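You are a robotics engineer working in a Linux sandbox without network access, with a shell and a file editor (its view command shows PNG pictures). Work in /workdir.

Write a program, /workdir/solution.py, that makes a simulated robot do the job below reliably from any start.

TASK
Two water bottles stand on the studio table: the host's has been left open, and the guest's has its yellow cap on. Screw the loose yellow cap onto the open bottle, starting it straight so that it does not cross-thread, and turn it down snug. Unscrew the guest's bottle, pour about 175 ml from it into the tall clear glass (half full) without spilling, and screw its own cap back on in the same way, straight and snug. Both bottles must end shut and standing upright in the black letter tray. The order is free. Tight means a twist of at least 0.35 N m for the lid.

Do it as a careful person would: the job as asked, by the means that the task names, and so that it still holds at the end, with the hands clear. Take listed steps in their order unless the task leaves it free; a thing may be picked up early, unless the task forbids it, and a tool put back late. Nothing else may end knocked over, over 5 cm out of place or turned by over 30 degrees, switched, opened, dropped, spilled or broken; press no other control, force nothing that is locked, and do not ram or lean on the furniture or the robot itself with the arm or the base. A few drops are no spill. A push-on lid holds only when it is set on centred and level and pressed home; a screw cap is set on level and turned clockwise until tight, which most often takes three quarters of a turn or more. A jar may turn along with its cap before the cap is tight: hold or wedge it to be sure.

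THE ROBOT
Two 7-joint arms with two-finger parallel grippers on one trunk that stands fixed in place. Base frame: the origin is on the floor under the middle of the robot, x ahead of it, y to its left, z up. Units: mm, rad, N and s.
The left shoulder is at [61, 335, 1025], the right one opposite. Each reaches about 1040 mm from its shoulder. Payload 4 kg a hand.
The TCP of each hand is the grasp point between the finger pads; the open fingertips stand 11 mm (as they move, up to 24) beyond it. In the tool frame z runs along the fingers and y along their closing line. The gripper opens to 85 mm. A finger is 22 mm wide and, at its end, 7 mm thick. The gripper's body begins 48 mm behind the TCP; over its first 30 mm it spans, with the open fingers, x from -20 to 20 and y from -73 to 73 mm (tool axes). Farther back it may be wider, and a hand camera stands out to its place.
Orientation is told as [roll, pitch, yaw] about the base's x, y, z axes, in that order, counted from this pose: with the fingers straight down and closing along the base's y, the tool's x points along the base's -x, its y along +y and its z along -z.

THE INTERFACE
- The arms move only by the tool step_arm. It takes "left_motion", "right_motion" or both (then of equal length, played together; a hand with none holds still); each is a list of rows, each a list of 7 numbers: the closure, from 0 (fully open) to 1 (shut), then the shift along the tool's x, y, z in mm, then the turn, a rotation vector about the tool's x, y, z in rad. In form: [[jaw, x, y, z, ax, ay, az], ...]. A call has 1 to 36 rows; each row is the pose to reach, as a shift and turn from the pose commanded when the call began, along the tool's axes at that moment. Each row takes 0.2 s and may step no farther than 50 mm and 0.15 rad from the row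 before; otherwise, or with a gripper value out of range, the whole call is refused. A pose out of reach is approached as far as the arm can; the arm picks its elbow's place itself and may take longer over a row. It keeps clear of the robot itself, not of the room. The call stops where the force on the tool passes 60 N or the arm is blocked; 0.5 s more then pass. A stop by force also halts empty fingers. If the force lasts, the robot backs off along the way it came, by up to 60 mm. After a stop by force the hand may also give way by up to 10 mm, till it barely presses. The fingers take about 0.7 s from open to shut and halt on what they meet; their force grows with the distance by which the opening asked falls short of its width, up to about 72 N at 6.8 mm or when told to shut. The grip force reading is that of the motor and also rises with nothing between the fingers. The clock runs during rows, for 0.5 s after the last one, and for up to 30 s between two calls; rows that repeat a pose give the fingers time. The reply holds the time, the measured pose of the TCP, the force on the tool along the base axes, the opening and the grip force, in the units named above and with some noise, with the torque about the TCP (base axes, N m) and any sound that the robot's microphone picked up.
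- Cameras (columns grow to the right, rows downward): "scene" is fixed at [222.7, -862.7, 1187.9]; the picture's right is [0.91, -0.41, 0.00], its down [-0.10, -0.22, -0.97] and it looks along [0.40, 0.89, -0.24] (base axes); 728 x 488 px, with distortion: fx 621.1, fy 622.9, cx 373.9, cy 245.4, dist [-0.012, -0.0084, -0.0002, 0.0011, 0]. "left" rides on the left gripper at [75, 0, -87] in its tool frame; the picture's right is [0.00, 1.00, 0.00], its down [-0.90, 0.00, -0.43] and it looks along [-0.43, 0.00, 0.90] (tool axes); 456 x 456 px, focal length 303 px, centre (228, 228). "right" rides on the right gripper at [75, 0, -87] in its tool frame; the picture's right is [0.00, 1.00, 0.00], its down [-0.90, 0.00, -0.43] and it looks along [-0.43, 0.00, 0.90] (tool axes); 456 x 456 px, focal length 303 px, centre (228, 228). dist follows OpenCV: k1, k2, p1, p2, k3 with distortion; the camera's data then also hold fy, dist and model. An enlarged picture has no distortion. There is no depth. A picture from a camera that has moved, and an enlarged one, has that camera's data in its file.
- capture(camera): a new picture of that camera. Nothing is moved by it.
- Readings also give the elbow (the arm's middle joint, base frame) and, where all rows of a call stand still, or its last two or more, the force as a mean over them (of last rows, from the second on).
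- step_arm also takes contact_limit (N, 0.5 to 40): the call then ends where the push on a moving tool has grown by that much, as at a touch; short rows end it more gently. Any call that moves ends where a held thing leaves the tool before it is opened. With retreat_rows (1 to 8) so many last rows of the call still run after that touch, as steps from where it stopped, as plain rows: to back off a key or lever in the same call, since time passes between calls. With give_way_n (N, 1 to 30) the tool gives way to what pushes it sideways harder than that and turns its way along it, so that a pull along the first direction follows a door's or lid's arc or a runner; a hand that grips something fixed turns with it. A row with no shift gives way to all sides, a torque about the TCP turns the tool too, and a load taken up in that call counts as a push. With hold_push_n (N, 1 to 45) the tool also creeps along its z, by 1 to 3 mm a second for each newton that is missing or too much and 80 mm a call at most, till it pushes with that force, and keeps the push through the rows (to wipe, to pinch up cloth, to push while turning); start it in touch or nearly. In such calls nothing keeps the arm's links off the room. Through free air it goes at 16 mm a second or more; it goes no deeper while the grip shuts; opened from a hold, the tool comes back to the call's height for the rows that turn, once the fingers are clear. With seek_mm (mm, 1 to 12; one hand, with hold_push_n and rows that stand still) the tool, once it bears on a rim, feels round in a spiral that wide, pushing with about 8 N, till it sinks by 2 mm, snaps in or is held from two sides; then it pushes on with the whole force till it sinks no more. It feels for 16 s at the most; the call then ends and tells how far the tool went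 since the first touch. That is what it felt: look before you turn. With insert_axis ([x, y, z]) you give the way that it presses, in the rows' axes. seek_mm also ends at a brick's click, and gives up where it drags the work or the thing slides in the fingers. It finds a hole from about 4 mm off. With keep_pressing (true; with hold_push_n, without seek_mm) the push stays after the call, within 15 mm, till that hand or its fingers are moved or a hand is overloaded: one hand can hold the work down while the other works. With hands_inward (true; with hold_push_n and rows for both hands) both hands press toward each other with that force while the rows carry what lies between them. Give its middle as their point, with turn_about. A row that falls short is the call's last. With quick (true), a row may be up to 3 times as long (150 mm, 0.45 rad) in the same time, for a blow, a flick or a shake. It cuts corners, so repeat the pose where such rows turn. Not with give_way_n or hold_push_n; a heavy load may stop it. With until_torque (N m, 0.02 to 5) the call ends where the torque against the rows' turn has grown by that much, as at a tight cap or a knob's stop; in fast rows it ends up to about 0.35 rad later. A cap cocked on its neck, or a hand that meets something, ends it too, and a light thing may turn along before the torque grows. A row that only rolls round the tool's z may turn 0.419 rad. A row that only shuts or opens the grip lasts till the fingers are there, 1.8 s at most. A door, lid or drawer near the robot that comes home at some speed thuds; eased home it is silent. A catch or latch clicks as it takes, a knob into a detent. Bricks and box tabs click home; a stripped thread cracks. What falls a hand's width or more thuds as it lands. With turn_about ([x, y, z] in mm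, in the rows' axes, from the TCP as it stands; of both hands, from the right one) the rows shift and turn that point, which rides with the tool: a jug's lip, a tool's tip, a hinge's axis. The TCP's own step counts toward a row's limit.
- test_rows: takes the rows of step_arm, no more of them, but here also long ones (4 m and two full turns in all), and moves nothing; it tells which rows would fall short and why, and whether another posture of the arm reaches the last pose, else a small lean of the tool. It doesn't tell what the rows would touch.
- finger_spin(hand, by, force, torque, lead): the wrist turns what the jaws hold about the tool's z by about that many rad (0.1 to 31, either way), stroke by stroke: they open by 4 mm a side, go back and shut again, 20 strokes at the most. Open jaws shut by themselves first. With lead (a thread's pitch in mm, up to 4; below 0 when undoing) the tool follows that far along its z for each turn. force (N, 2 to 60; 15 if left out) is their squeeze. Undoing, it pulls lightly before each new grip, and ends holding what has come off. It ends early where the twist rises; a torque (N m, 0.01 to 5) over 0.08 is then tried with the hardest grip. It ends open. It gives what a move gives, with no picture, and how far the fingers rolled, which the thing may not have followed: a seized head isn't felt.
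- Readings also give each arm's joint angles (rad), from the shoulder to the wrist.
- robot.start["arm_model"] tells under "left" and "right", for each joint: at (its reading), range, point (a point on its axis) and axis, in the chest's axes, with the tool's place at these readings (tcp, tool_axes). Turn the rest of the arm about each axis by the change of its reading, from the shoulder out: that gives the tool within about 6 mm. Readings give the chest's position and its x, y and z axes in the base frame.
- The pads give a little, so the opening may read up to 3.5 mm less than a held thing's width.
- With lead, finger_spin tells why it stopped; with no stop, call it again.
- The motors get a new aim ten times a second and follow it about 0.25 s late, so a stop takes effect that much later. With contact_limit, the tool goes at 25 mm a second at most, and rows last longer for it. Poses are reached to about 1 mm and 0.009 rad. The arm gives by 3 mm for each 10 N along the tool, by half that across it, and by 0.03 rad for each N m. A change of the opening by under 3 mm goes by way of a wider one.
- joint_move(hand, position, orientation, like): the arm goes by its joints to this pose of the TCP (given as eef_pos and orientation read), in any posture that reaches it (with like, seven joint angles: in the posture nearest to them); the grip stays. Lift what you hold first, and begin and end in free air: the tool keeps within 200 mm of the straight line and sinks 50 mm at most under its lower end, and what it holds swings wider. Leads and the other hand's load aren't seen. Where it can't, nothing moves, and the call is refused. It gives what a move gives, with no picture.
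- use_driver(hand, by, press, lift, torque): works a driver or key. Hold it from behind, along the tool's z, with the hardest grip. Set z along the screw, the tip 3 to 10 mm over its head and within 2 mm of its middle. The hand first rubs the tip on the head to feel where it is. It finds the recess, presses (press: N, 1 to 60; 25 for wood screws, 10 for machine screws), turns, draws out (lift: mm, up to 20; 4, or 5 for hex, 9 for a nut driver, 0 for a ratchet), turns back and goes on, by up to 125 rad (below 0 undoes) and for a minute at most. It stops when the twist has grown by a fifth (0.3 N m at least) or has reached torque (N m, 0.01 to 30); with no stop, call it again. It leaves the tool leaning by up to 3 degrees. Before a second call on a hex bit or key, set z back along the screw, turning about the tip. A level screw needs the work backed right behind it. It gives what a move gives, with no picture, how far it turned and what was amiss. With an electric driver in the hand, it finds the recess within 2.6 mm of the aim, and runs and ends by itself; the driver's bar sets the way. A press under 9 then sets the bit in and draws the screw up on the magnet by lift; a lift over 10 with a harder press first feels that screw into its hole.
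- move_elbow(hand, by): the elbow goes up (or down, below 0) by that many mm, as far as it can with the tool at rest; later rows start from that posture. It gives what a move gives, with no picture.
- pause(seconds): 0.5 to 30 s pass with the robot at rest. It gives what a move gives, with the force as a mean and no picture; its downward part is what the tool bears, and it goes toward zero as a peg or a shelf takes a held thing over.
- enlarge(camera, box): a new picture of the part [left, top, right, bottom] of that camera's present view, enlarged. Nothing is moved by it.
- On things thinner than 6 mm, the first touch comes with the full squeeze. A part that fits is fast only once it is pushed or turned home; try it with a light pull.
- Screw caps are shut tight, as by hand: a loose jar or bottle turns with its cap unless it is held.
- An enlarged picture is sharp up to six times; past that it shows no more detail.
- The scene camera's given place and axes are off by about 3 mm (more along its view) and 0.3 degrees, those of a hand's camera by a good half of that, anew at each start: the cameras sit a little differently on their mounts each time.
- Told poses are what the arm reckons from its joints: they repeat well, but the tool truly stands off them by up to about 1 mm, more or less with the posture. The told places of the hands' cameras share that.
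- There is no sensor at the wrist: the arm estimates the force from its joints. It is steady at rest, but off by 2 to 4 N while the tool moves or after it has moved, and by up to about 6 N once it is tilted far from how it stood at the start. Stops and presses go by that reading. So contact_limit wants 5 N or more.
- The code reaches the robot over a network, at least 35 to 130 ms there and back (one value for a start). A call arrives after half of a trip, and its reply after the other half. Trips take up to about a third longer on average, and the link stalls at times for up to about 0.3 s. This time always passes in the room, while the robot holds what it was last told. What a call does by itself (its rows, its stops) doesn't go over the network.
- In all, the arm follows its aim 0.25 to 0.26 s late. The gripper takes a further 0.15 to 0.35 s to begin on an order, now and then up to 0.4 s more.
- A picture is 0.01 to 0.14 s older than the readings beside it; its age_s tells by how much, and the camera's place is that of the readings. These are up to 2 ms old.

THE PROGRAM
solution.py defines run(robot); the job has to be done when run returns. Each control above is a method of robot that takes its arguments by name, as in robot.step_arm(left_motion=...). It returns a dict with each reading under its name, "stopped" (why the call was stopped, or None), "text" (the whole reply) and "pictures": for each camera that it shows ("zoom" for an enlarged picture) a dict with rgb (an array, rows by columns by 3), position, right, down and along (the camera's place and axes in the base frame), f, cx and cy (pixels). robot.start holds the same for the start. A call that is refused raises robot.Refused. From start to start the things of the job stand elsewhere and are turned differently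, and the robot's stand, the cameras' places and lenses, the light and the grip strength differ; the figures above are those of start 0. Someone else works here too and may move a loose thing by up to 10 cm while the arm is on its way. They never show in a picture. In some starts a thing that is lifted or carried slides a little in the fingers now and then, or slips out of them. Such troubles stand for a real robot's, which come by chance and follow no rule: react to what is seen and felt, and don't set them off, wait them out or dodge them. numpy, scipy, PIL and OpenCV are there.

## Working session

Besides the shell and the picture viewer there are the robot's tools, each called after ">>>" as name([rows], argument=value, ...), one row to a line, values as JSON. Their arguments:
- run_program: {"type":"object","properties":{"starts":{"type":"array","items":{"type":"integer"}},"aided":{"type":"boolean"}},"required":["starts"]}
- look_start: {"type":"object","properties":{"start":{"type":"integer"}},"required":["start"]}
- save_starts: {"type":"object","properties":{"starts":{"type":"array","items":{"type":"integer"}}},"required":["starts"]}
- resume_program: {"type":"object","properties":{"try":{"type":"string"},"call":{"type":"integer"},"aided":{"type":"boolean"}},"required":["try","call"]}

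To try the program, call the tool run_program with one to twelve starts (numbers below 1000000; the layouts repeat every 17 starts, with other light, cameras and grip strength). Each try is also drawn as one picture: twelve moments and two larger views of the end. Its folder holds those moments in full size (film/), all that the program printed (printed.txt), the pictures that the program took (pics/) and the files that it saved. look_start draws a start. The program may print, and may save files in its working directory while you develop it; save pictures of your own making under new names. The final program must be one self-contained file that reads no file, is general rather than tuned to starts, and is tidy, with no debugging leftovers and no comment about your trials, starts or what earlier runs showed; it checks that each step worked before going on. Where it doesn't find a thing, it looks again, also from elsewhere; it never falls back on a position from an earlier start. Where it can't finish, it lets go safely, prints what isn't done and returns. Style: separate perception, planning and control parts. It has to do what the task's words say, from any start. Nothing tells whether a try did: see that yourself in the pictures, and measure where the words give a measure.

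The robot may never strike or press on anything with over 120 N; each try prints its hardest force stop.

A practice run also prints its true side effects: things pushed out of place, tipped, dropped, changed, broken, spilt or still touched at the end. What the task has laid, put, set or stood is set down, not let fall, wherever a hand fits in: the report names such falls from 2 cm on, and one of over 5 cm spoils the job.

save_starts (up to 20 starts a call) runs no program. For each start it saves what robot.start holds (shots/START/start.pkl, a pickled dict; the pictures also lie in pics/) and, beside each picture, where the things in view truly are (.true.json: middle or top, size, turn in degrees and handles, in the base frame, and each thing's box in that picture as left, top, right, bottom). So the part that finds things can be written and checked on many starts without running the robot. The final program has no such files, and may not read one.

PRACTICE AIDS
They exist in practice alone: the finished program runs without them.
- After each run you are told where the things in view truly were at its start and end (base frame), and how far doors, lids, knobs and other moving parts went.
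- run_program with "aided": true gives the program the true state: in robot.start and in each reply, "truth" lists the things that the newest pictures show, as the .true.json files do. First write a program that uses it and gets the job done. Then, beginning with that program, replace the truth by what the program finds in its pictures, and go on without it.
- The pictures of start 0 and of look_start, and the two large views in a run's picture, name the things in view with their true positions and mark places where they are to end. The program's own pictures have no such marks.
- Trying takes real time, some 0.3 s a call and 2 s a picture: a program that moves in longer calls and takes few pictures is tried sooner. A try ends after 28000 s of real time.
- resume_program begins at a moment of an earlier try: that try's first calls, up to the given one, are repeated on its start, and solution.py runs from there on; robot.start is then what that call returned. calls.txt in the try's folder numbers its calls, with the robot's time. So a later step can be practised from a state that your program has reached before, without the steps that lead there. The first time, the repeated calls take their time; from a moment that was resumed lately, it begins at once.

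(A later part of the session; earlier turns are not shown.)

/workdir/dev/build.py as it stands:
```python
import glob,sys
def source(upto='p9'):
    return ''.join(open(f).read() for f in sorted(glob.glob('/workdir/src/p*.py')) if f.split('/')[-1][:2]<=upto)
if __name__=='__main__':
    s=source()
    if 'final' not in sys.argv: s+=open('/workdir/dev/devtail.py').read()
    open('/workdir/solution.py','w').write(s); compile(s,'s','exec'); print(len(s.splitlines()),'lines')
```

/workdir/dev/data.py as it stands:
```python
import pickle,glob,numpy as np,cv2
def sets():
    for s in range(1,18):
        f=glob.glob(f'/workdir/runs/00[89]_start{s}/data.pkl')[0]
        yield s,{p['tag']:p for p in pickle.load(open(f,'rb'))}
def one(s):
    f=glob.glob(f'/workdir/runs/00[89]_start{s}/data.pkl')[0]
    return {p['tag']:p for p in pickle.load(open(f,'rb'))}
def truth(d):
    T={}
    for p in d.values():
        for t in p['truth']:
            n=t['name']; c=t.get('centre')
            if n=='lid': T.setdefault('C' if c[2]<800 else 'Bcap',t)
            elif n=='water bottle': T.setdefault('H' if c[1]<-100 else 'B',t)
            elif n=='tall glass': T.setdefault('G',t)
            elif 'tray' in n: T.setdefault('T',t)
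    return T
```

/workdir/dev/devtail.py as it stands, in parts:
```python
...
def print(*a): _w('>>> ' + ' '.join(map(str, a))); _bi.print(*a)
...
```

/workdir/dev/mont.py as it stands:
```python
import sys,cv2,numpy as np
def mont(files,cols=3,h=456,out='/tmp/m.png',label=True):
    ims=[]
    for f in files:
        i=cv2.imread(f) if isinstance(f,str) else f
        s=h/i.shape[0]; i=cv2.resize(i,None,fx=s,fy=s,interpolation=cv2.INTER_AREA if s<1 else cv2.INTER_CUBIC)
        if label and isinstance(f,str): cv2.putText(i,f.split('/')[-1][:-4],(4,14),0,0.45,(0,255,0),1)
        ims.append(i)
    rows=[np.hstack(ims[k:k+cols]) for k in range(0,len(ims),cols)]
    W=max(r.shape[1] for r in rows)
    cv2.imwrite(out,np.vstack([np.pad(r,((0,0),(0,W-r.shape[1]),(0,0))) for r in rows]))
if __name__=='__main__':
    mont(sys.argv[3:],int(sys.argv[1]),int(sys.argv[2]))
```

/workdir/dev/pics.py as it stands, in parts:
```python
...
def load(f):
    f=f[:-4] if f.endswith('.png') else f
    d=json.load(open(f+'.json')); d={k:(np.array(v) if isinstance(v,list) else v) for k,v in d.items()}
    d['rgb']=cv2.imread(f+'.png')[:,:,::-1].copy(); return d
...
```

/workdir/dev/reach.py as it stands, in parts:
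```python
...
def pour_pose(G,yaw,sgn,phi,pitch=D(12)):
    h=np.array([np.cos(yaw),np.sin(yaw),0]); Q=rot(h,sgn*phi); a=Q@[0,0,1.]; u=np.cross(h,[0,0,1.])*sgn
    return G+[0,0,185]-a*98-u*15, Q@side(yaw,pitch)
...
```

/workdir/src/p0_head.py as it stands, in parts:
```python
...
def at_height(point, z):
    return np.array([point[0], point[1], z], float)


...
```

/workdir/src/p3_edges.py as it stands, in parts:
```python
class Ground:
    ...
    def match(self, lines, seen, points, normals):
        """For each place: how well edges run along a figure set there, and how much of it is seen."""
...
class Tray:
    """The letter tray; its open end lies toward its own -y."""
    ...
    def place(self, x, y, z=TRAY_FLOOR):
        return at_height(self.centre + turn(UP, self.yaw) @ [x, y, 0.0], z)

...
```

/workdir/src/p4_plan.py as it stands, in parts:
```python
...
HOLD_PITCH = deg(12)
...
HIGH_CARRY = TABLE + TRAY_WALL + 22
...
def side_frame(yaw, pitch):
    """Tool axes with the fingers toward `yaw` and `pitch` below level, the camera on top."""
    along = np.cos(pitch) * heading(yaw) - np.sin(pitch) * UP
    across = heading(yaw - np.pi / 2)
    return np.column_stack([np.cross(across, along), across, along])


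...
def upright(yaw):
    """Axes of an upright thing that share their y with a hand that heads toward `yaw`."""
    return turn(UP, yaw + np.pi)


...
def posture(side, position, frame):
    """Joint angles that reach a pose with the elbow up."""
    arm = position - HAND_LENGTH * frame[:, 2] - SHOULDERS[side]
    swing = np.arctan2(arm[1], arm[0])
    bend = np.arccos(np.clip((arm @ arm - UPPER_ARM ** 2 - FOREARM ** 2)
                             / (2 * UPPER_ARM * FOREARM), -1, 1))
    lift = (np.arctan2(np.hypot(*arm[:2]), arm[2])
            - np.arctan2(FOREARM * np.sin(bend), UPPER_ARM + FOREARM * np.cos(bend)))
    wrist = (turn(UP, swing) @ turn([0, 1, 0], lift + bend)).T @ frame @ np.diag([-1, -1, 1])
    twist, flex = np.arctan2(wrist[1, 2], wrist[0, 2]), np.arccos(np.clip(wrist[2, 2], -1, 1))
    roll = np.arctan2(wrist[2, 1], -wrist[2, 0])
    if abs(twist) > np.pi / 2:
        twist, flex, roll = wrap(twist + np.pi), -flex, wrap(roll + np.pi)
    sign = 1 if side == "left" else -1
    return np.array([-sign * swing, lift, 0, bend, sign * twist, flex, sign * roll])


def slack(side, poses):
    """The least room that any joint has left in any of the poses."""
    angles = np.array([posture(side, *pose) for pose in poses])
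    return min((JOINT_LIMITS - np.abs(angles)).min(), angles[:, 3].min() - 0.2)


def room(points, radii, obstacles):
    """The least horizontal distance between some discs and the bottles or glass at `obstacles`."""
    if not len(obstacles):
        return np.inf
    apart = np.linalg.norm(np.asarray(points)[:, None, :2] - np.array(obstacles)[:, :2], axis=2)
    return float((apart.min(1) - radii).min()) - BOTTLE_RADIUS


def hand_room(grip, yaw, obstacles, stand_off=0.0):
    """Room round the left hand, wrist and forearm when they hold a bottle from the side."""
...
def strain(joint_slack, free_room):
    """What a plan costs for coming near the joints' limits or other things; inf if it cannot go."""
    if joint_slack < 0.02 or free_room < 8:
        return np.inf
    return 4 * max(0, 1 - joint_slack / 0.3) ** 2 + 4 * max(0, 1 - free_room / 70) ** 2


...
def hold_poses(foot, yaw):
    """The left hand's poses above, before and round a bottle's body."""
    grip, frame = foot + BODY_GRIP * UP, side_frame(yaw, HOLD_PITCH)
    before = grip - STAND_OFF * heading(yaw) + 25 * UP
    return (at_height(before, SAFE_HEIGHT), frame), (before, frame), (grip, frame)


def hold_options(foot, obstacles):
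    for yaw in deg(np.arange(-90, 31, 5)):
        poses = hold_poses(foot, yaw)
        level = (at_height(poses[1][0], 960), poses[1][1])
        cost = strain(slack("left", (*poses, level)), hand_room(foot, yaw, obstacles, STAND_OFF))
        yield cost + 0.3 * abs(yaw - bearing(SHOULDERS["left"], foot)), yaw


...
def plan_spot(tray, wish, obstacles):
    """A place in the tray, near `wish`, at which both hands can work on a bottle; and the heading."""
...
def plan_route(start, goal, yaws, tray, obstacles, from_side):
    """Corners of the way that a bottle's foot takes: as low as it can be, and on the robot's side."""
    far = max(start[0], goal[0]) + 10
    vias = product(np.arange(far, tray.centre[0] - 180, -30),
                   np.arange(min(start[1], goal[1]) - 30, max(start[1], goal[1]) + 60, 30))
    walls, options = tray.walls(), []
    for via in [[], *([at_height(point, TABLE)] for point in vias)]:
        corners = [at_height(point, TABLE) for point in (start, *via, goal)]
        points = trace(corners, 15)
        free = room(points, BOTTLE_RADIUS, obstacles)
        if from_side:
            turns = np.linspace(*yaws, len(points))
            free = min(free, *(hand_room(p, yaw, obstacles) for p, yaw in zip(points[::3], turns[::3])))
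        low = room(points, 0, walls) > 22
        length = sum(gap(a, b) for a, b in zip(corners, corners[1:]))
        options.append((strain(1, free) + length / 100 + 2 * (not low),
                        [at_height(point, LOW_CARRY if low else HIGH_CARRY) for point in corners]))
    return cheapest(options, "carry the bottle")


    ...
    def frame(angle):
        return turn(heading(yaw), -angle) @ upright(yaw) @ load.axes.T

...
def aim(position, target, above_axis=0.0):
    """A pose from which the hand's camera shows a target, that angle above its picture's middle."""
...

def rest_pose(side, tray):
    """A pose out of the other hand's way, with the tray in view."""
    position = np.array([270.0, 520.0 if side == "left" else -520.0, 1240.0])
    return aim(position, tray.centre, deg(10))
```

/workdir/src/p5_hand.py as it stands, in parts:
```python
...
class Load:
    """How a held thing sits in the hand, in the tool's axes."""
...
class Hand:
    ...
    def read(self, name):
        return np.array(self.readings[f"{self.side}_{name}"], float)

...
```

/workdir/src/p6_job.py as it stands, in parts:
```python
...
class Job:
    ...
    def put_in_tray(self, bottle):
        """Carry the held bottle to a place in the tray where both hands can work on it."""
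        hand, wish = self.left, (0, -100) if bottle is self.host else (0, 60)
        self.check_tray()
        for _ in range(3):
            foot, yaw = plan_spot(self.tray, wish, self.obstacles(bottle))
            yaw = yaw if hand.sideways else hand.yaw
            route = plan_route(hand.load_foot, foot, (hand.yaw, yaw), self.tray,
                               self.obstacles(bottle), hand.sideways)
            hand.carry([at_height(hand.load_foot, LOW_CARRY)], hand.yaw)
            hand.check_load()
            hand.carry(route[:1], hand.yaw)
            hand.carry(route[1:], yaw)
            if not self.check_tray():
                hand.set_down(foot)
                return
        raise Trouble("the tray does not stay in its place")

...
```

```bash
cd /workdir/dev; cat > t_plan2.py <<'E'
from data import *
import time,build; exec(build.source('p6'))
np.set_printoptions(precision=2,suppress=True,linewidth=190)
tray=Tray(np.array([520,0,750.]),0)
for h in ('left','right'): print('rest',posture(h,*rest_pose(h,tray)))
for y in (-30,-45,-70): print(y,[posture('left',*p) for p in hold_poses(tray.place(0,-100),deg(y))])
G=np.array([452,237,750.])
for y in (-55,-65,-75,-85,-95):
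    F=side_frame(deg(y),HOLD_PITCH); load=Load(None,None,0,F.T@(-115*UP),F.T@upright(deg(y)))
    print(y,[posture('left',*pour_pose(load,G,deg(y),deg(t))) for t in (0,55,88)])
E
python3 t_plan2.py; cat reach.py | head -40
```

```text
rest [-1.36  0.31  0.    1.38 -0.77  2.26  2.24]
rest [-1.36  0.31  0.    1.38 -0.77  2.26  2.24]
-30 [array([ 1.08,  0.27,  0.  ,  2.31, -0.72, -0.9 ,  0.36]), array([ 1.08,  0.96,  0.  ,  2.39, -0.54, -1.54, -0.11]), array([ 0.96,  1.01,  0.  ,  2.17, -0.44, -1.4 , -0.02])]
-45 [array([ 0.72,  0.23,  0.  ,  2.38,  0.09, -0.83, -0.05]), array([ 0.72,  0.98,  0.  ,  2.47,  0.07, -1.67,  0.02]), array([ 0.73,  1.02,  0.  ,  2.21,  0.05, -1.45,  0.  ])]
-70 [array([ 0.24,  0.37,  0.  ,  2.13,  1.2 , -1.06, -0.6 ]), array([ 0.24,  0.94,  0.  ,  2.2 ,  0.98, -1.36,  0.  ]), array([ 0.4 ,  1.02,  0.  ,  2.04,  0.84, -1.3 , -0.07])]
-55 [array([-0.6 ,  0.37,  0.  ,  2.68, -1.56,  1.36,  3.05]), array([-0.6 ,  1.  ,  0.  ,  2.54, -1.47,  1.4 ,  2.57]), array([-0.6 ,  1.13,  0.  ,  2.5 , -1.4 ,  1.47,  2.08])]
-65 [array([-0.65,  0.41,  0.  ,  2.52, -1.32,  1.41,  2.93]), array([-0.61,  0.95,  0.  ,  2.37, -1.25,  1.39,  2.34]), array([-0.61,  1.06,  0.  ,  2.34, -1.2 ,  1.47,  1.85])]
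-75 [array([-0.64,  0.46,  0.  ,  2.35, -1.15,  1.49,  2.84]), array([-0.58,  0.93,  0.  ,  2.21, -1.08,  1.45,  2.17]), array([-0.58,  1.03,  0.  ,  2.18, -1.04,  1.53,  1.67])]
-85 [array([-0.61,  0.52,  0.  ,  2.18, -1.01,  1.59,  2.77]), array([-0.54,  0.94,  0.  ,  2.04, -0.93,  1.54,  2.05]), array([-0.54,  1.03,  0.  ,  2.02, -0.91,  1.62,  1.53])]
-95 [array([-0.56,  0.59,  0.  ,  2.01, -0.9 ,  1.7 ,  2.72]), array([-0.49,  0.97,  0.  ,  1.88, -0.82,  1.65,  1.96]), array([-0.49,  1.05,  0.  ,  1.86, -0.8 ,  1.73,  1.44])]
from kin import *
import json
D=np.radians
d=pickle.load(open('../shots/0/start.pkl','rb')); K=Kin(d,'left'); sh=K.pt[1]
def solve(p,R):
    w=p-309.5*R[:,2]; az=np.arctan2(w[1]-sh[1],w[0]-sh[0])
    dist=np.linalg.norm(w-sh)
    if dist<255 or dist>720: return None
    a,b=420.8,314.3
    q4=np.arccos((dist**2-a*a-b*b)/(2*a*b)); el=np.arctan2(np.hypot(*(w-sh)[:2]),(w-sh)[2]); q2=el-np.arctan2(b*np.sin(q4),a+b*np.cos(q4))
    F=rot([0,0,1],az)@rot([0,1,0],q2+q4); M=F.T@R@np.diag([-1,-1,1.])
    q5,q6,q7=Rot.from_matrix(M).as_euler('ZYZ')
    wr=lambda x:(x+np.pi)%(2*np.pi)-np.pi
    return np.array([-az,q2,0,q4,wr(q5+np.pi),-q6,wr(q7+np.pi)])
def marg(q): return -1 if q is None else min(2.53-q[3],2.04-abs(q[5]),3.05-abs(q[6]),3.05-abs(q[4]))
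def pour_pose(G,yaw,sgn,phi,pitch=D(12)):
    h=np.array([np.cos(yaw),np.sin(yaw),0]); Q=rot(h,sgn*phi); a=Q@[0,0,1.]; u=np.cross(h,[0,0,1.])*sgn
    return G+[0,0,185]-a*98-u*15, Q@side(yaw,pitch)
if __name__=='__main__':
  ys=np.arange(-120,121,15)
  print('yaw    ',' '.join(f'{y:4d}' for y in ys))
  for s in range(17):
    th=json.load(open(f'../shots/{s}/pics/000_scene.true.json'))['things']
    G=np.array([t['centre'][:2]+[750] for t in th if t['name']=='tall glass'][0]); B=np.array([t['centre'][:2]+[865] for t in th if t['name']=='water bottle' and t['centre'][1]>0][0])
    o=[]
    for y in ys:
        h=np.array([np.cos(D(y)),np.sin(D(y)),0]); m=min(marg(solve(B-h*b+[0,0,z],side(D(y),D(12)))) for b in (0,60) for z in(0,160))
        rel=(G-B)[:2]; al=np.clip(-rel@h[:2],0,420); c=np.linalg.norm(rel+al*h[:2])
        o.append('   .' if m<0.08 else ('   g' if c<130 else f'{m:4.1f}'))
    print(f'{s:2d} grip',' '.join(o))
    for sg in (1,-1):
        print(f'   p {sg:+d}',' '.join((lambda m:'   .' if m<0.08 else f'{m:4.1f}')(min(marg(solve(*pour_pose(G,D(y),sg,D(f)))) for f in (0,30,60,85))) for y in ys))
```

```bash
cd /workdir/src; cat > ../dev/ed.py <<'E'
def sub(f,a,b):
    f='/workdir/src/'+f; s=open(f).read(); assert s.count(a)==1,(f,s.count(a),a); open(f,'w').write(s.replace(a,b))
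def between(f,a,b,new):
    f='/workdir/src/'+f; s=open(f).read(); i=s.index(a); j=s.index(b,i) if b else len(s); open(f,'w').write(s[:i]+new+s[j:])
E
cd ../dev; python3 - <<'E'
from ed import *
sub('p4_plan.py','if abs(twist) > np.pi / 2:','if abs(twist) > np.pi / 2 or (side == "left" and frame[2, 2] > -0.4):')
between('p4_plan.py','def rest_pose',None,'''def rest_pose(side, tray):
    """A pose out of the other hand's way; the right hand has the tray in view from there."""
    if side == "left":
        return np.array([330.0, 520.0, 1230.0]), side_frame(0, deg(55))
    return aim(np.array([310.0, -370.0, 1320.0]), tray.centre, deg(17))
''')
E
python3 t_plan.py
```

```text
1 hold -50 spot [   0. -100.] -35 2 785.0 cap -13 | spot [-50.  75.] -70 0.31 2 pour -65 0.26 watch 0.28 top 0.57 rest -0.01 0.59 gl 0.65 t=0.4Traceback (most recent call last):
  File "/workdir/dev/t_plan.py", line 13, in <module>
    yp=plan_pour(load,P['G'],at_height(g,1040),yg,[f])
  File "<string>", line 610, in plan_pour
  File "<string>", line 495, in cheapest
Trouble: no way to pour
```

```bash
cd /workdir/dev; cat > t_plan2.py <<'E'
from data import *
import time,build; exec(build.source('p6'))
np.set_printoptions(precision=2,suppress=True,linewidth=190)
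trays=[np.array([x,y,750.]) for x,y in ((470,-112),(470,50),(570,50),(570,-112))]
for p in ((310,-370,1320),(360,-330,1320),(400,-330,1300),(330,-300,1300),(380,-300,1340)):
    print(p,[round(slack('right',[aim(np.array(p,float),t,deg(17))]),2) for t in trays],posture('right',*aim(np.array(p,float),trays[1],deg(17))))
G=np.array([626,401,750.])
for y in (-45,-55,-65,-75):
    F=side_frame(deg(y),HOLD_PITCH); load=Load(None,None,0,F.T@(-115*UP),F.T@upright(deg(y)))
    print(y,[posture('left',*pour_pose(load,G,deg(y),deg(t))) for t in (0,55,88)])
E
python3 t_plan2.py
```

```text
(310, -370, 1320) [np.float64(-0.05), np.float64(-0.15), np.float64(-0.08), np.float64(0.04)] [-0.92 -0.02  0.    1.25 -0.77  2.19  1.75]
(360, -330, 1320) [np.float64(0.02), np.float64(-0.04), np.float64(0.07), np.float64(0.18)] [-0.63  0.03  0.    1.16 -0.73  2.08  1.59]
(400, -330, 1300) [np.float64(0.04), np.float64(-0.01), np.float64(0.13), np.float64(0.22)] [-0.55  0.14  0.    1.11 -0.71  2.05  1.64]
(330, -300, 1300) [np.float64(0.17), np.float64(0.07), np.float64(0.16), np.float64(0.31)] [-0.62 -0.13  0.    1.37 -0.7   1.97  1.54]
(380, -300, 1340) [np.float64(-0.02), np.float64(-0.05), np.float64(0.1), np.float64(0.17)] [-0.46  0.07  0.    1.01 -0.7   2.09  1.43]
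-45 [array([-0.65,  0.55,  0.  ,  2.11,  1.55, -1.32, -0.49]), array([-0.67,  0.96,  0.  ,  1.95,  1.65, -1.47, -1.21]), array([-0.67,  1.04,  0.  ,  1.92,  1.66, -1.58, -1.71])]
-55 [array([-0.69,  0.62,  0.  ,  1.94,  1.75, -1.44, -0.59]), array([-0.68,  1.  ,  0.  ,  1.76,  1.84, -1.55, -1.34]), array([-0.68,  1.07,  0.  ,  1.74,  1.84, -1.65, -1.85])]
-65 [array([-0.7 ,  0.7 ,  0.  ,  1.75,  1.91, -1.57, -0.66]), array([-0.67,  1.05,  0.  ,  1.56,  1.99, -1.67, -1.45]), array([-0.67,  1.12,  0.  ,  1.54,  1.98, -1.76, -1.97])]
-75 [array([-0.69,  0.79,  0.  ,  1.54,  2.02, -1.72, -0.73]), array([-0.65,  1.12,  0.  ,  1.34,  2.1 , -1.81, -1.54]), array([-0.65,  1.19,  0.  ,  1.32,  2.08, -1.9 , -2.08])]
```

```bash
cd /workdir/dev; python3 - <<'E'
from ed import *
sub('p4_plan.py','np.array([310.0, -370.0, 1320.0]), tray.centre, deg(17)','np.array([320.0, -300.0, 1290.0]), tray.centre, deg(17)')
E
cat > t_plan2.py <<'E'
from data import *
import time,build; exec(build.source('p6'))
np.set_printoptions(precision=2,suppress=True,linewidth=190)
T=truth(one(2)); P={k:at_height(v['centre'],750) for k,v in T.items()}; tray=Tray(P['T'],0.)
f,ys=plan_spot(tray,(0,-100),[P['B'],P['G']]); g,yg=plan_spot(tray,(0,60),[f,P['G']]); print(f,ys,g,yg)
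F=side_frame(yg,HOLD_PITCH); load=Load(None,None,0,F.T@(-115*UP),F.T@upright(yg))
yaw=deg(-65); start=at_height(g,1040); poses=[pour_pose(load,P['G'],yaw,t) for t in (0,1)]
for share in (0,0.25,.5,.75): print(posture('left',start+share*(poses[0][0]-start),side_frame(yg+share*(yaw-yg),HOLD_PITCH)))
E
python3 t_plan2.py
```

```text
[ 520. -100.  754.] -1.2217304763960306 [495.  75. 754.] 0.17453292519943295
[ 1.16  0.52  0.    2.19 -1.44 -1.28  0.44]
[ 0.76  0.38  0.    2.61 -0.63 -1.24  0.09]
[-0.13  0.38  0.    2.64  0.63 -1.26 -0.08]
[-0.59  0.5   0.    2.26  1.49 -1.31 -0.4 ]
```

```bash
cd /workdir/dev; python3 - <<'E'
from ed import *
sub('p4_plan.py','for yaw in deg(np.arange(-90, 31, 5)):','for yaw in deg(np.arange(-90, -19, 5)):')
sub('p4_plan.py','''        free = room(points, BOTTLE_RADIUS, obstacles)
        if from_side:
            turns = np.linspace(*yaws, len(points))
            free = min(free, *(hand_room(p, yaw, obstacles) for p, yaw in zip(points[::3], turns[::3])))
''','''        free, joints = room(points, BOTTLE_RADIUS, obstacles), 1.0
        if from_side:
            stages = list(zip(points, np.linspace(*yaws, len(points))))[::4]
            free = min(free, *(hand_room(point, yaw, obstacles) for point, yaw in stages))
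            joints = slack("left", [hold_poses(at_height(point, HIGH_CARRY), yaw)[2]
                                    for point, yaw in stages])
''')
sub('p4_plan.py','strain(1, free) + length','strain(joints, free) + length')
E
python3 t_plan.py
```

```text
1 hold -50 spot [   0. -100.] -35 2 785.0 cap -13 | spot [-50.  75.] -70 0.31 2 pour -65 0.26 watch 0.28 top 0.57 rest 0.26 0.59 gl 0.65 t=0.4
2 hold -50 spot [   0. -100.] -70 2 785.0 cap -21 | spot [-25.  75.] -75 0.37 2 pour -65 0.28 watch 0.56 top 0.34 rest 0.16 0.59 gl 0.72 t=0.4
3 hold -55 spot [   0. -100.] -35 2 785.0 cap -13 | spot [ 0. 50.] -90 0.53 2 pour -80 0.26 watch 0.33 top 0.23 rest 0.26 0.59 gl 0.43 t=0.3
4 hold -50 spot [   0. -100.] -20 2 785.0 cap -22 | spot [-50.  50.] -70 0.32 2 pour -60 0.26 watch 0.47 top 0.53 rest 0.21 0.59 gl 0.89 t=0.3
5 hold -55 spot [   0. -100.] -25 2 785.0 cap -12 | spot [-25.  75.] -75 0.18 2 pour -85 0.26 watch 0.36 top 0.62 rest 0.15 0.59 gl 0.44 t=0.4
6 hold -50 spot [   0. -100.] -25 2 785.0 cap -13 | spot [50. 50.] -20 0.07 2 pour -90 0.36 watch 0.32 top 0.30 rest 0.21 0.59 gl 0.48 t=0.4
7 hold -50 spot [   0. -100.] -70 3 785.0 cap 8 | spot [-50.  50.] -65 0.19 2 pour -65 0.35 watch 0.46 top 0.27 rest 0.14 0.59 gl 0.48 t=0.3
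8 hold -55 spot [   0. -100.] -65 2 785.0 cap -13 | spot [ 0. 75.] -70 0.31 2 pour -60 0.30 watch 0.39 top 0.40 rest 0.21 0.59 gl 0.67 t=0.5
9 hold -50 spot [   0. -100.] -60 2 785.0 cap -22 | spot [-50.  50.] -70 0.32 2 pour -55 0.31 watch 0.32 top 0.48 rest 0.21 0.59 gl 0.66 t=0.3
10 hold -55 spot [   0. -100.] -25 2 785.0 cap -13 | spot [ 0. 75.] -70 0.31 2 pour -65 0.34 watch 0.38 top 0.55 rest 0.21 0.59 gl 0.59 t=0.4
11 hold -50 spot [   0. -100.] -20 2 785.0 cap -22 | spot [-50.  50.] -70 0.32 2 pour -50 0.29 watch 0.32 top 0.56 rest 0.21 0.59 gl 0.70 t=0.3
12 hold -50 spot [   0. -100.] -20 2 785.0 cap -21 | spot [-50.  75.] -75 0.29 2 pour -55 0.27 watch 0.38 top 0.59 rest 0.16 0.59 gl 0.62 t=0.4
13 hold -55 spot [   0. -100.] -55 2 785.0 cap -20 | spot [50. 50.] -20 0.20 2 pour -95 0.22 watch 0.22 top 0.33 rest 0.26 0.59 gl 0.43 t=0.4
14 hold -55 spot [  -0. -100.] -50 2 785.0 cap -65 | spot [-0. 75.] -75 0.27 2 pour -70 0.25 watch 0.22 top 0.54 rest 0.24 0.59 gl 0.45 t=0.4
15 hold -50 spot [   0. -100.] -35 2 785.0 cap -13 | spot [-50.  75.] -70 0.31 2 pour -65 0.27 watch 0.27 top 0.49 rest 0.26 0.59 gl 0.62 t=0.4
16 hold -60 spot [   0. -100.] -75 2 785.0 cap -19 | spot [50. 50.] -60 0.12 2 pour -75 0.19 watch 0.40 top 0.53 rest 0.11 0.59 gl 0.41 t=0.5
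17 hold -50 spot [   0. -100.] -35 2 785.0 cap -13 | spot [-50.  75.] -70 0.31 2 pour -65 0.38 watch 0.37 top 0.52 rest 0.26 0.59 gl 0.71 t=0.3
[np.float64(0.76), np.float64(0.67), np.float64(0.48), np.float64(0.82), np.float64(0.81), np.float64(0.79), np.float64(0.76), np.float64(0.67), np.float64(0.48), np.float64(0.82), np.float64(0.81), np.float64(0.79)]
0 [-75.75 -35.33 290.  ] [-65.79 -30.68 388.  ] [-0.54  0.63  0.    1.93  1.77 -1.45 -0.59]
20 [-75.75 -35.33 247.88] [-36.01 -16.79 336.21] [-0.53  0.75  0.    1.87  1.81 -1.48 -0.86]
40 [-75.75 -35.33 205.76] [-11.03  -5.14 273.76] [-0.53  0.89  0.    1.81  1.84 -1.52 -1.14]
55 [-75.75 -35.33 174.17] [  2.72   1.27 221.37] [-0.53  1.    0.    1.75  1.86 -1.56 -1.34]
65 [-81.99 -38.23 159.6 ] [  2.72   1.27 191.05] [-0.53  1.05  0.    1.74  1.86 -1.58 -1.47]
70 [-84.15 -39.24 160.43] [  2.72   1.27 183.61] [-0.53  1.06  0.    1.74  1.86 -1.6  -1.55]
76 [-85.87 -40.04 165.2 ] [  2.72   1.27 178.24] [-0.53  1.07  0.    1.74  1.86 -1.62 -1.65]
83 [-86.65 -40.41 171.3 ] [  2.72   1.27 172.32] [-0.53  1.07  0.    1.74  1.86 -1.64 -1.77]
88 [-86.39 -40.29 175.63] [  2.72   1.27 168.06] [-0.53  1.08  0.    1.73  1.86 -1.66 -1.86]
```

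```bash
cd /workdir/dev; python3 - <<'E'
from ed import *
sub('p6_job.py','(0, -100) if bottle is self.host','(50, -100) if bottle is self.host')
E
python3 build.py
```

```text
1400 lines
```

>>> run_program(starts=[1,3], aided=true)

```text
start 1: the program ran to its end; ended at 51 s after 39 calls; force stops 0; side effects: none; picture: runs/010_start1/film.png
truly, at the start (base frame, mm): water bottle middle [633.0, -353.0, 856.0], turned 132.0 degrees; letter tray middle [570.0, -50.0, 782.0], turned 0.0 degrees; water bottle middle [510.0, 241.0, 856.0], turned 0.0 degrees; tall glass middle [585.0, 425.0, 825.0], turned 38.0 degrees; lid middle [510.0, 241.0, 960.0], turned 0.0 degrees; guest boom swivel middle [754.0, 121.0, 847.0], turned to -0.0 degrees (shut 0.0, open 40.0); guest fader middle [590.0, -685.0, 788.0], slid to 60.0 (shut 0.0, open 60.0)
truly, at the end (base frame, mm): water bottle middle [633.0, -353.0, 856.0], turned 132.0 degrees; letter tray middle [570.0, -50.0, 782.0], turned 0.0 degrees; water bottle middle [510.0, 241.0, 856.0], turned 0.0 degrees; tall glass middle [585.0, 425.0, 825.0], turned 38.0 degrees; host boom swivel middle [764.0, -237.0, 847.0], turned to -0.0 degrees (shut 0.0, open 40.0); lid middle [500.0, -320.0, 756.0], turned -90.0 degrees; binder clip middle [760.0, -340.0, 758.0], turned -70.0 degrees; pen middle [830.0, -410.0, 755.0], turned -86.0 degrees; memory card middle [746.0, -502.0, 751.0], turned -98.0 degrees
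truly, parts that move: guest boom swivel turns from 0 (shut) to 40 (open) degrees: -0 at the start, -0 to -0 on the way, -0 at the end; guest fader slides from 0 (shut) to 60 (open) mm: 60 at the start, 60 to 60 on the way, 60 at the end; dial turns from 0 (shut) to 355 (open) degrees: 0 at the start, 0 to 0 on the way, 0 at the end; host boom swivel turns from 0 (shut) to 40 (open) degrees: -0 at the start, -0 to -0 on the way, -0 at the end
, hand=self.side, position=position.tolist(),
                        orientation=angles.tolist(),
                        like=posture(self.side, position, frame).tolist())
  File "solution.py", line 708, in call
    raise Trouble(f"the {self.side} hand's {control} was refused: {refusal}") from None
<run_path>.Trouble: the right hand's joint_move was refused: it found no way there; nothing moved

start 3: the program ran to its end; ended at 70 s after 39 calls; force stops 0; side effects: none; picture: runs/010_start3/film.png
truly, at the start (base frame, mm): water bottle middle [584.0, -368.0, 856.0], turned 15.0 degrees; letter tray middle [570.0, -50.0, 782.0], turned 0.0 degrees; water bottle middle [657.0, 201.0, 856.0], turned 175.0 degrees; tall glass middle [452.0, 237.0, 825.0], turned -3.0 degrees; lid middle [657.0, 201.0, 960.0], turned 175.0 degrees; lid middle [500.0, -320.0, 756.0], turned -90.0 degrees; guest boom swivel middle [754.0, 121.0, 847.0], turned to -0.0 degrees (shut 0.0, open 40.0)
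truly, at the end (base frame, mm): water bottle middle [601.0, -135.0, 860.0], turned 35.0 degrees; letter tray middle [570.0, -50.0, 782.0], turned 0.0 degrees; water bottle middle [657.0, 201.0, 856.0], turned 175.0 degrees; tall glass middle [452.0, 237.0, 825.0], turned -3.0 degrees; host boom swivel middle [764.0, -237.0, 847.0], turned to -0.0 degrees (shut 0.0, open 40.0); index card middle [780.0, -50.0, 750.0], its own corners [[739.0, 11.0, 750.0], [745.0, -116.0, 750.0], [821.0, -112.0, 750.0], [815.0, 15.0, 750.0]], 100% lying open; lid middle [500.0, -320.0, 756.0], turned -90.0 degrees; binder clip middle [760.0, -340.0, 758.0], turned -70.0 degrees; guest boom swivel middle [754.0, 121.0, 847.0], turned to -0.0 degrees (shut 0.0, open 40.0); lid middle [657.0, 201.0, 960.0], turned 175.0 degrees; pen middle [830.0, -410.0, 755.0], turned -86.0 degrees; memory card middle [746.0, -502.0, 751.0], turned -98.0 degrees; sticky notes middle [780.0, 235.0, 755.0], turned -84.0 degrees; host boom arm middle [1016.0, -255.0, 939.0], turned to -0.0 degrees (shut 0.0, open 45.0)
truly, parts that move: guest boom swivel turns from 0 (shut) to 40 (open) degrees: -0 at the start, -0 to -0 on the way, -0 at the end; host boom swivel turns from 0 (shut) to 40 (open) degrees: -0 at the start, -0 to -0 on the way, -0 at the end; guest fader slides from 0 (shut) to 60 (open) mm: 60 at the start, 60 to 60 on the way, 60 at the end; guest mute button slides from 0 (shut) to 2 (open) mm: -0 at the start, -0 to -0 on the way, -0 at the end; guest gain knob turns from 0 (shut) to 270 (open) degrees: 135 at the start, 135 to 135 on the way, 135 at the end; host fader slides from 0 (shut) to 60 (open) mm: 60 at the start, 60 to 60 on the way, 60 at the end; host boom arm turns from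 0 (shut) to 45 (open) degrees: -0 at the start, -0 to -0 on the way, -0 at the end
The host's bottle has slid by 27.4 mm and -1.9 degrees.
~~~~~~~~~~^^^^^^^^
  File "solution.py", line 1125, in hold_in_tray
    self.regrip(bottle)
    ~~~~~~~~~~~^^^^^^^^
  File "solution.py", line 1103, in regrip
    self.close_on(bottle)
    ~~~~~~~~~~~~~^^^^^^^^
  File "solution.py", line 1061, in close_on
    raise Trouble(f"the {bottle.name} is not in front of the left hand")
<run_path>.Trouble: the host's bottle is not in front of the left hand
```

```bash
cd /workdir; wc -l src/*; grep -v "^  File\|^    [a-z~^]" runs/010_start1/log.txt | cut -c1-210 | head -75
```

```text
   69 src/p0_head.py
   63 src/p1_view.py
  100 src/p2_yellow.py
  167 src/p3_edges.py
  244 src/p4_plan.py
  242 src/p5_hand.py
  467 src/p6_job.py
 1352 total
1 __init__/<genexpr>/__init__/__init__/wide capture
      TRUE water bottle [633.0, -353.0, 856.0] tilt 0 yaw 132.0
      TRUE letter tray [570.0, -50.0, 782.0] tilt 0 yaw 0.0
      TRUE water bottle [510.0, 241.0, 856.0] tilt 0 yaw 0.0
      TRUE tall glass [585.0, 425.0, 825.0] tilt 0 yaw 38.0
      TRUE lid [510.0, 241.0, 960.0] tilt 0 yaw 0.0
2 __init__/<genexpr>/__init__/__init__/wide capture
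3 survey/swing joint_move L p[369.8 130.0 1190.2] F[1 1 -0] Mz-0.02 w85.2 g0 q[0.9 -0.2 -0.0 1.8 0.4 1.1 -0.8] t11/10
4 survey/wide capture
5 survey/spot/measure/close enlarge
      fit_yellow 2 [506.7 235.7 768.5] d[-3.4 -2.9 18.5] tilt -0.0 sup 0.29
6 survey/spot/measure/close enlarge
      fit_yellow 2 [460.0 -156.9 750.0] d[0.0 0.0 0.0] tilt 0.0 sup 0.00
7 survey/spot/measure/close enlarge
      fit_yellow 5 [514.4 242.3 744.0] d[6.9 5.9 -6.0] tilt -0.0 sup 1.00
8 survey/spot/measure/close enlarge
      fit_yellow 3 [502.9 -320.4 746.7] d[0.0 -8.8 -3.3] tilt 0.0 sup 1.00
9 survey/swing joint_move R p[370.2 -129.5 1189.8] F[0 -1 1] Mz-0.02 w85.2 g0 q[0.8 -0.2 -0.0 1.8 0.4 1.1 -0.8] t16/18
10 survey/wide capture
11 survey/spot/measure/close enlarge
      fit_yellow 2 [654.8 -371.4 719.9] d[20.7 -19.2 -30.1] tilt 0.0 sup 0.49
12 survey/go step_arm L p[368.1 419.7 1188.7] F[-1 -1 -1] Mz0.22 w85.2 g0 q[0.8 -0.6 0.6 1.9 0.5 1.2 -0.3] t19/23
13 survey/wide capture
14 survey/go step_arm R p[370.0 -420.0 1189.5] F[0 -0 0] Mz-0.12 w85.2 g0 q[0.8 -0.6 0.6 1.9 0.5 1.2 -0.3] t22/26
15 survey/wide capture
16 survey/spot/measure/close enlarge
      fit_yellow 2 [658.5 -346.8 715.6] d[21.4 7.5 -34.4] tilt 0.0 sup 0.47
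17 survey/spot/measure/close enlarge
      fit_yellow 2 [459.5 -355.1 750.0] d[0.0 0.0 0.0] tilt 0.0 sup 0.00
      locate_tray [572.5 -47.5 750.0] 0.0
18 survey/go step_arm L p[331.0 280.6 1189.2] F[1 1 -1] Mz-0.04 w85.2 g0 q[0.6 -0.6 -0.0 2.1 0.5 1.1 -0.7] t27/35
19 survey/wide capture
20 survey/spot/measure/close enlarge
      fit_yellow 2 [803.4 108.5 750.0] d[0.0 0.0 0.0] tilt 0.0 sup 0.00
21 survey/go step_arm R p[330.2 -279.4 1189.5] F[-0 -1 3] Mz-0.05 w85.2 g0 q[0.6 -0.6 -0.0 2.1 0.5 1.1 -0.7] t29/38
22 survey/wide capture
23 survey/spot/measure/close enlarge
      fit_yellow 2 [659.8 -358.6 720.6] d[25.5 -5.5 -29.4] tilt 0.0 sup 0.49
24 survey/spot/measure/close enlarge
      fit_yellow 2 [438.5 -304.6 750.0] d[0.0 0.0 0.0] tilt 0.0 sup 0.00
25 survey/go step_arm L p[401.4 620.0 1190.7] F[-1 -1 -1] Mz0.13 w85.2 g0 q[1.1 -0.8 1.0 1.6 0.7 1.3 0.0] t33/43
26 survey/wide capture
27 survey/spot/measure/close enlarge
      fit_yellow 2 [561.7 622.1 894.0] d[-103.2 13.0 144.0] tilt -0.0 sup 0.31
28 survey/go step_arm R p[399.3 -620.4 1189.8] F[-0 1 1] Mz-0.10 w85.2 g0 q[1.1 -0.8 1.0 1.6 0.7 1.3 0.0] t36/47
29 survey/wide capture
30 survey/spot/measure/close enlarge
      fit_yellow 2 [639.3 -348.1 744.3] d[4.3 12.2 -5.7] tilt 0.0 sup 0.94
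      glass_candidates 0.37[585 428] 0.35[628 -352] 0.33[896 -114]
31 survey/pick_glass/go step_arm L p[515.6 427.1 1119.3] F[-0 1 -1] Mz0.08 w85.2 g0 q[1.3 -0.5 1.2 1.9 0.7 0.8 -0.4] t40/54
32 survey/pick_glass/measure_glass/close enlarge
      glass_candidates 0.66[587 428] 0.11[555 378] 0.09[562 478]
33 shut/hold_in_tray/rest/swing joint_move R p[320.2 -300.6 1289.5] F[-1 -0 1] Mz-0.18 w85.2 g0 q[-0.6 -0.3 0.0 1.5 -0.6 1.8 1.2] t46/60
34 shut/hold_in_tray/hold/release/set_jaw step_arm L p[515.4 427.4 1119.5] F[0 0 -0] Mz0.12 w85.2 g0 q[1.3 -0.5 1.2 1.9 0.7 0.8 -0.4] t46/61
      cheapest hold the bottle: -0.8726646259971648
35 shut/hold_in_tray/hold/home_in/swing joint_move L p[591.5 -290.5 1099.9] F[2 2 -1] Mz-0.49 w85.2 g0 q[0.8 0.7 -0.0 1.5 0.0 -0.4 -0.0] t51/65
      TRUE lid [500.0, -320.0, 756.0] tilt 0 yaw -90.0
36 shut/hold_in_tray/hold/home_in/spot/measure/close enlarge
      fit_yellow 2 [645.0 -366.2 723.5] d[5.7 -18.0 -26.5] tilt -0.0 sup 0.56
37 shut/hold_in_tray/hold/home_in/spot/wide capture
38 shut/hold_in_tray/hold/home_in/spot/measure/close enlarge
      fit_yellow 2 [638.8 -359.8 739.1] d[3.0 -4.5 -10.9] tilt 0.0 sup 0.71
Traceback (most recent call last):
<run_path>.Trouble: the right hand's joint_move was refused: it found no way there; nothing moved

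END wall 69
```

```bash
cd /workdir; grep -v "^  File\|^    [a-z~^]" runs/010_start3/log.txt | cut -c1-230 | tail -38
```

```text
24 shut/hold_in_tray/hold/close_on/take/set_jaw step_arm L p[584.7 -368.6 865.7] F[-2 -0 2] Mz0.17 w59.2 g37 q[0.9 1.2 -0.0 1.3 0.1 -0.7 -0.0] t53/62
25 shut/hold_in_tray/hold/close_on/take/pause pause L p[584.7 -368.7 865.7] F[-2 -0 1] Mz0.17 w59.2 g37 R p[320.0 -300.3 1290.0] F[1 0 -1] Mz0.02 w85.2 g0 t54/63
      TRUE water bottle [584.0, -368.0, 857.0] tilt 0 yaw 16.0
26 shut/hold_in_tray/hold/close_on/learn_load/sight_load/close enlarge
      fit_yellow 2 [581.9 -363.1 750.4] d[-2.7 5.9 0.4] tilt -3.4 sup 0.72
27 shut/hold_in_tray/put_in_tray/check_tray/wide capture
      locate_tray [570.0 -47.5 750.0] 0.0
      cheapest work on the bottle in the tray: (array([ 620., -150.,  754.]), np.float64(-0.6981317007977318))
      cheapest carry the bottle: [array([ 587.69, -373.45,  785.  ]), array([ 600.  , -253.45,  785.  ]), array([ 620., -150.,  785.])]
28 shut/hold_in_tray/put_in_tray/carry step_arm L p[584.4 -368.7 899.6] F[-3 0 -3] Mz0.19 w58.8 g37 q[0.9 1.1 -0.0 1.4 0.1 -0.7 -0.0] t57/71
      TRUE water bottle [584.0, -368.0, 891.0] tilt 0 yaw 16.0
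29 shut/hold_in_tray/put_in_tray/check_load/sight_load/close enlarge
      fit_yellow 2 [581.6 -363.4 784.6] d[-5.7 9.9 0.7] tilt -3.4 sup 0.70
30 shut/hold_in_tray/put_in_tray/carry step_arm L p[584.4 -368.9 900.9] F[-2 -1 -3] Mz0.25 w58.8 g37 q[0.9 1.1 -0.0 1.4 0.1 -0.7 -0.0] t58/73
      TRUE water bottle [584.0, -369.0, 892.0] tilt 0 yaw 16.0
31 shut/hold_in_tray/put_in_tray/carry step_arm L p[615.7 -146.2 900.9] F[-2 -0 -2] Mz0.10 w58.4 g34 q[0.8 1.0 0.1 1.9 -0.0 -1.1 -0.1] t62/79
      TRUE water bottle [615.0, -145.0, 888.0] tilt 2 yaw 35.0
32 shut/hold_in_tray/put_in_tray/check_tray/wide capture
      locate_tray [572.5 -47.5 750.0] 0.0
33 shut/hold_in_tray/put_in_tray/set_down/carry step_arm L p[615.9 -146.4 894.0] F[-0 -0 -2] Mz0.04 w58.4 g34 q[0.8 1.0 0.1 1.9 -0.0 -1.1 -0.1] t64/85
      TRUE water bottle [615.0, -146.0, 881.0] tilt 2 yaw 35.0
34 old_in_tray/put_in_tray/set_down/check_load/sight_load/close enlarge
      fit_yellow 2 [627.6 -155.1 774.6] d[7.3 -4.8 -3.8] tilt -5.3 sup 0.74
>>> The host's bottle has slid by 27.4 mm and -1.9 degrees.
35 shut/hold_in_tray/put_in_tray/set_down/carry step_arm L p[596.9 -130.4 881.1] F[0 0 0] Mz0.07 w58.4 g33 q[0.8 1.0 0.1 2.0 -0.0 -1.2 -0.1] t65/88
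      TRUE water bottle [596.0, -130.0, 868.0] tilt 3 yaw 35.0
36 shut/hold_in_tray/put_in_tray/set_down/feel step_arm L p[596.8 -131.2 874.6] F[1 -0 1] Mz0.03 w58.4 g34 q[0.8 1.0 0.1 2.0 -0.0 -1.3 -0.1] t67/91 STOP stopped in row 9 (left hand): the force on the tool changed by as much as was
      TRUE water bottle [596.0, -131.0, 862.0] tilt 3 yaw 35.0
37 shut/hold_in_tray/regrip/release/set_jaw step_arm L p[596.8 -131.2 874.6] F[-0 1 2] Mz-0.05 w77.2 g0 q[0.8 1.0 0.1 2.0 -0.0 -1.3 -0.1] t68/93
      TRUE water bottle [601.0, -135.0, 860.0] tilt 0 yaw 35.0
38 shut/hold_in_tray/regrip/pause pause L p[596.8 -131.1 874.5] F[0 1 3] Mz-0.07 w77.2 g0 R p[320.0 -300.3 1290.0] F[-1 0 -1] Mz0.07 w85.2 g0 t70/95
39 shut/hold_in_tray/regrip/close_on/measure/close enlarge
      fit_yellow 2 [643.2 -158.0 747.9] d[23.6 -8.1 -6.1] tilt -0.0 sup 0.50
Traceback (most recent call last):
<run_path>.Trouble: the host's bottle is not in front of the left hand

END wall 96
```

```bash
cd /workdir; A=runs/010_start1/pics; B=runs/010_start3/pics; python3 dev/mont.py 4 456 $A/011_zoom.png $A/016_zoom.png $A/036_zoom.png $A/038_zoom.png $B/022_zoom.png $B/026_zoom.png $B/034_zoom.png $B/039_zoom.png; grep -A1 "^2[0-3] " runs/010_start3/log.txt | cut -c1-200
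```

```text
20 shut/hold_in_tray/hold/home_in/spot/measure/close enlarge
      fit_yellow 2 [585.0 -370.0 745.4] d[-4.1 1.9 -4.6] tilt 0.0 sup 0.81
21 shut/hold_in_tray/hold/go step_arm L p[543.4 -308.5 889.3] F[-1 -1 4] Mz0.20 w85.2 g0 q[0.9 1.0 0.0 1.7 0.1 -0.9 -0.0] t47/54
22 shut/hold_in_tray/hold/close_on/measure/close enlarge
      fit_yellow 2 [584.7 -368.9 751.3] d[-0.3 1.2 1.3] tilt -0.0 sup 0.64
23 shut/hold_in_tray/hold/close_on/creep/feel step_arm L p[584.3 -369.1 865.4] F[-1 -2 2] Mz0.11 w85.2 g0 q[0.9 1.2 -0.0 1.3 0.1 -0.7 -0.0] t50/58
24 shut/hold_in_tray/hold/close_on/take/set_jaw step_arm L p[584.7 -368.6 865.7] F[-2 -0 2] Mz0.17 w59.2 g37 q[0.9 1.2 -0.0 1.3 0.1 -0.7 -0.0] t53/62[ WARN:0@0.008] global loadsave.cpp:275 findDecoder imread_('runs/010_start1/pics/011_zoom.png'): can't open/read file: check file path/integrity
Traceback (most recent call last):
  File "/workdir/dev/mont.py", line 13, in <module>
    mont(sys.argv[3:],int(sys.argv[1]),int(sys.argv[2]))
    ~~~~^^^^^^^^^^^^^^^^^^^^^^^^^^^^^^^^^^^^^^^^^^^^^^^^
  File "/workdir/dev/mont.py", line 6, in mont
    s=h/i.shape[0]; i=cv2.resize(i,None,fx=s,fy=s,interpolation=cv2.INTER_AREA if s<1 else cv2.INTER_CUBIC)
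        ^^^^^^^
AttributeError: 'NoneType' object has no attribute 'shape'
```

View /tmp/m.png

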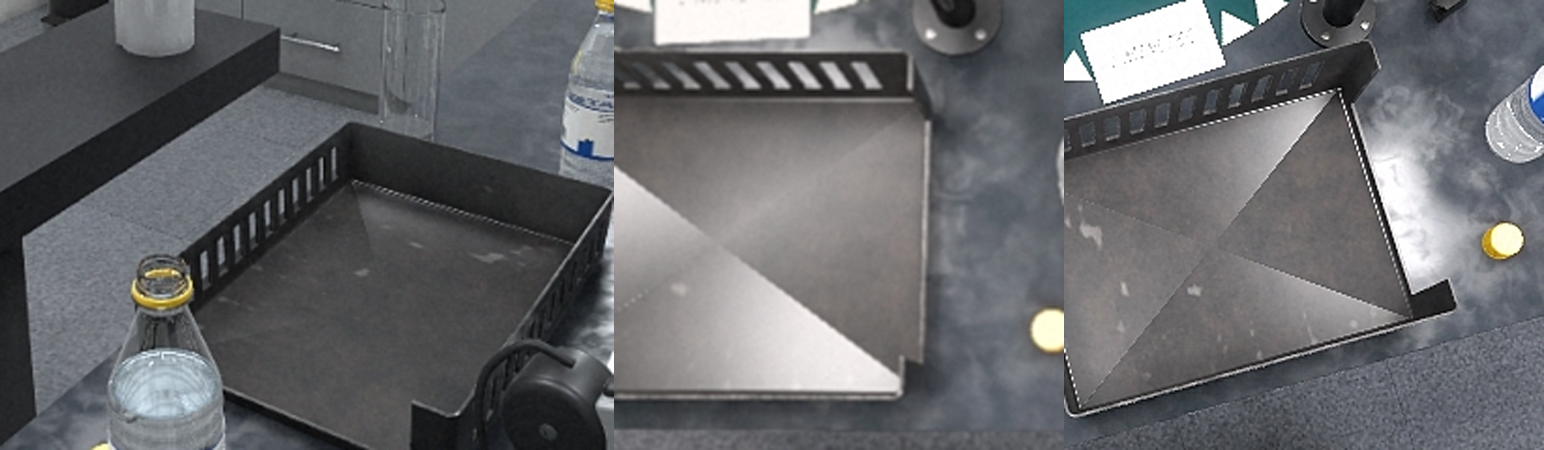

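```bash
cd /workdir; A=runs/010_start1/pics; B=runs/010_start3/pics; ls $A/*.png $B/*.png | xargs -n1 basename | tr '\n' ' '; head -8 runs/010_start3/calls.txt | cut -c1-150
```

```text
000_left.png 000_right.png 000_scene.png 001_left.png 002_right.png 005_left.png 006_zoom.png 007_zoom.png 008_zoom.png 009_zoom.png 012_right.png 013_zoom.png 015_left.png 018_right.png 019_zoom.png 020_zoom.png 022_left.png 023_zoom.png 026_right.png 027_zoom.png 028_zoom.png 031_left.png 032_zoom.png 034_right.png 035_zoom.png 038_zoom.png 044_zoom.png 045_left.png 046_zoom.png 000_left.png 000_right.png 000_scene.png 001_left.png 002_right.png 005_left.png 006_zoom.png 007_zoom.png 008_zoom.png 011_right.png 012_zoom.png 014_left.png 017_right.png 020_zoom.png 026_zoom.png 028_zoom.png 033_zoom.png 034_right.png 037_zoom.png 040_right.png 043_zoom.png 049_zoom.png 1 0.1 s capture
2 0.2 s capture
3 10.6 s joint_move
4 10.7 s capture
5 10.8 s enlarge
6 10.9 s enlarge
7 11.0 s enlarge
8 21.7 s joint_move
```

```bash
cd /workdir/dev; cat > rp.py <<'E'
"""pictures of a run by the call number of log.txt"""
import glob,re,sys,pics
def files(run):
    run=run if '/' in run else '/workdir/runs/'+run
    calls=[l.split() for l in open(run+'/log.txt') if re.match(r'\d+ \S+ (capture|enlarge)$',l.strip())]
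    fs=[f for f in sorted(glob.glob(run+'/pics/*.png'),key=lambda f:int(f.split('/')[-1].split('_')[0])) if not f.split('/')[-1].startswith('000')]
    return {int(c[0]):(f,c[1]) for c,f in zip(calls,fs)}
def pic(run,n): return pics.load(files(run)[n][0])
if __name__=='__main__':
    from mont import mont
    out=[]
    for a in sys.argv[3:]:
        if ':' in a: run,a=a.split(':')
        out+=[files(run)[int(n)][0] for n in a.split(',')]
    mont(out,int(sys.argv[1]),int(sys.argv[2]))
E
python3 rp.py 4 456 010_start1:11,16,36,38 010_start3:22,26,34,39
```

```text
(no output)
```

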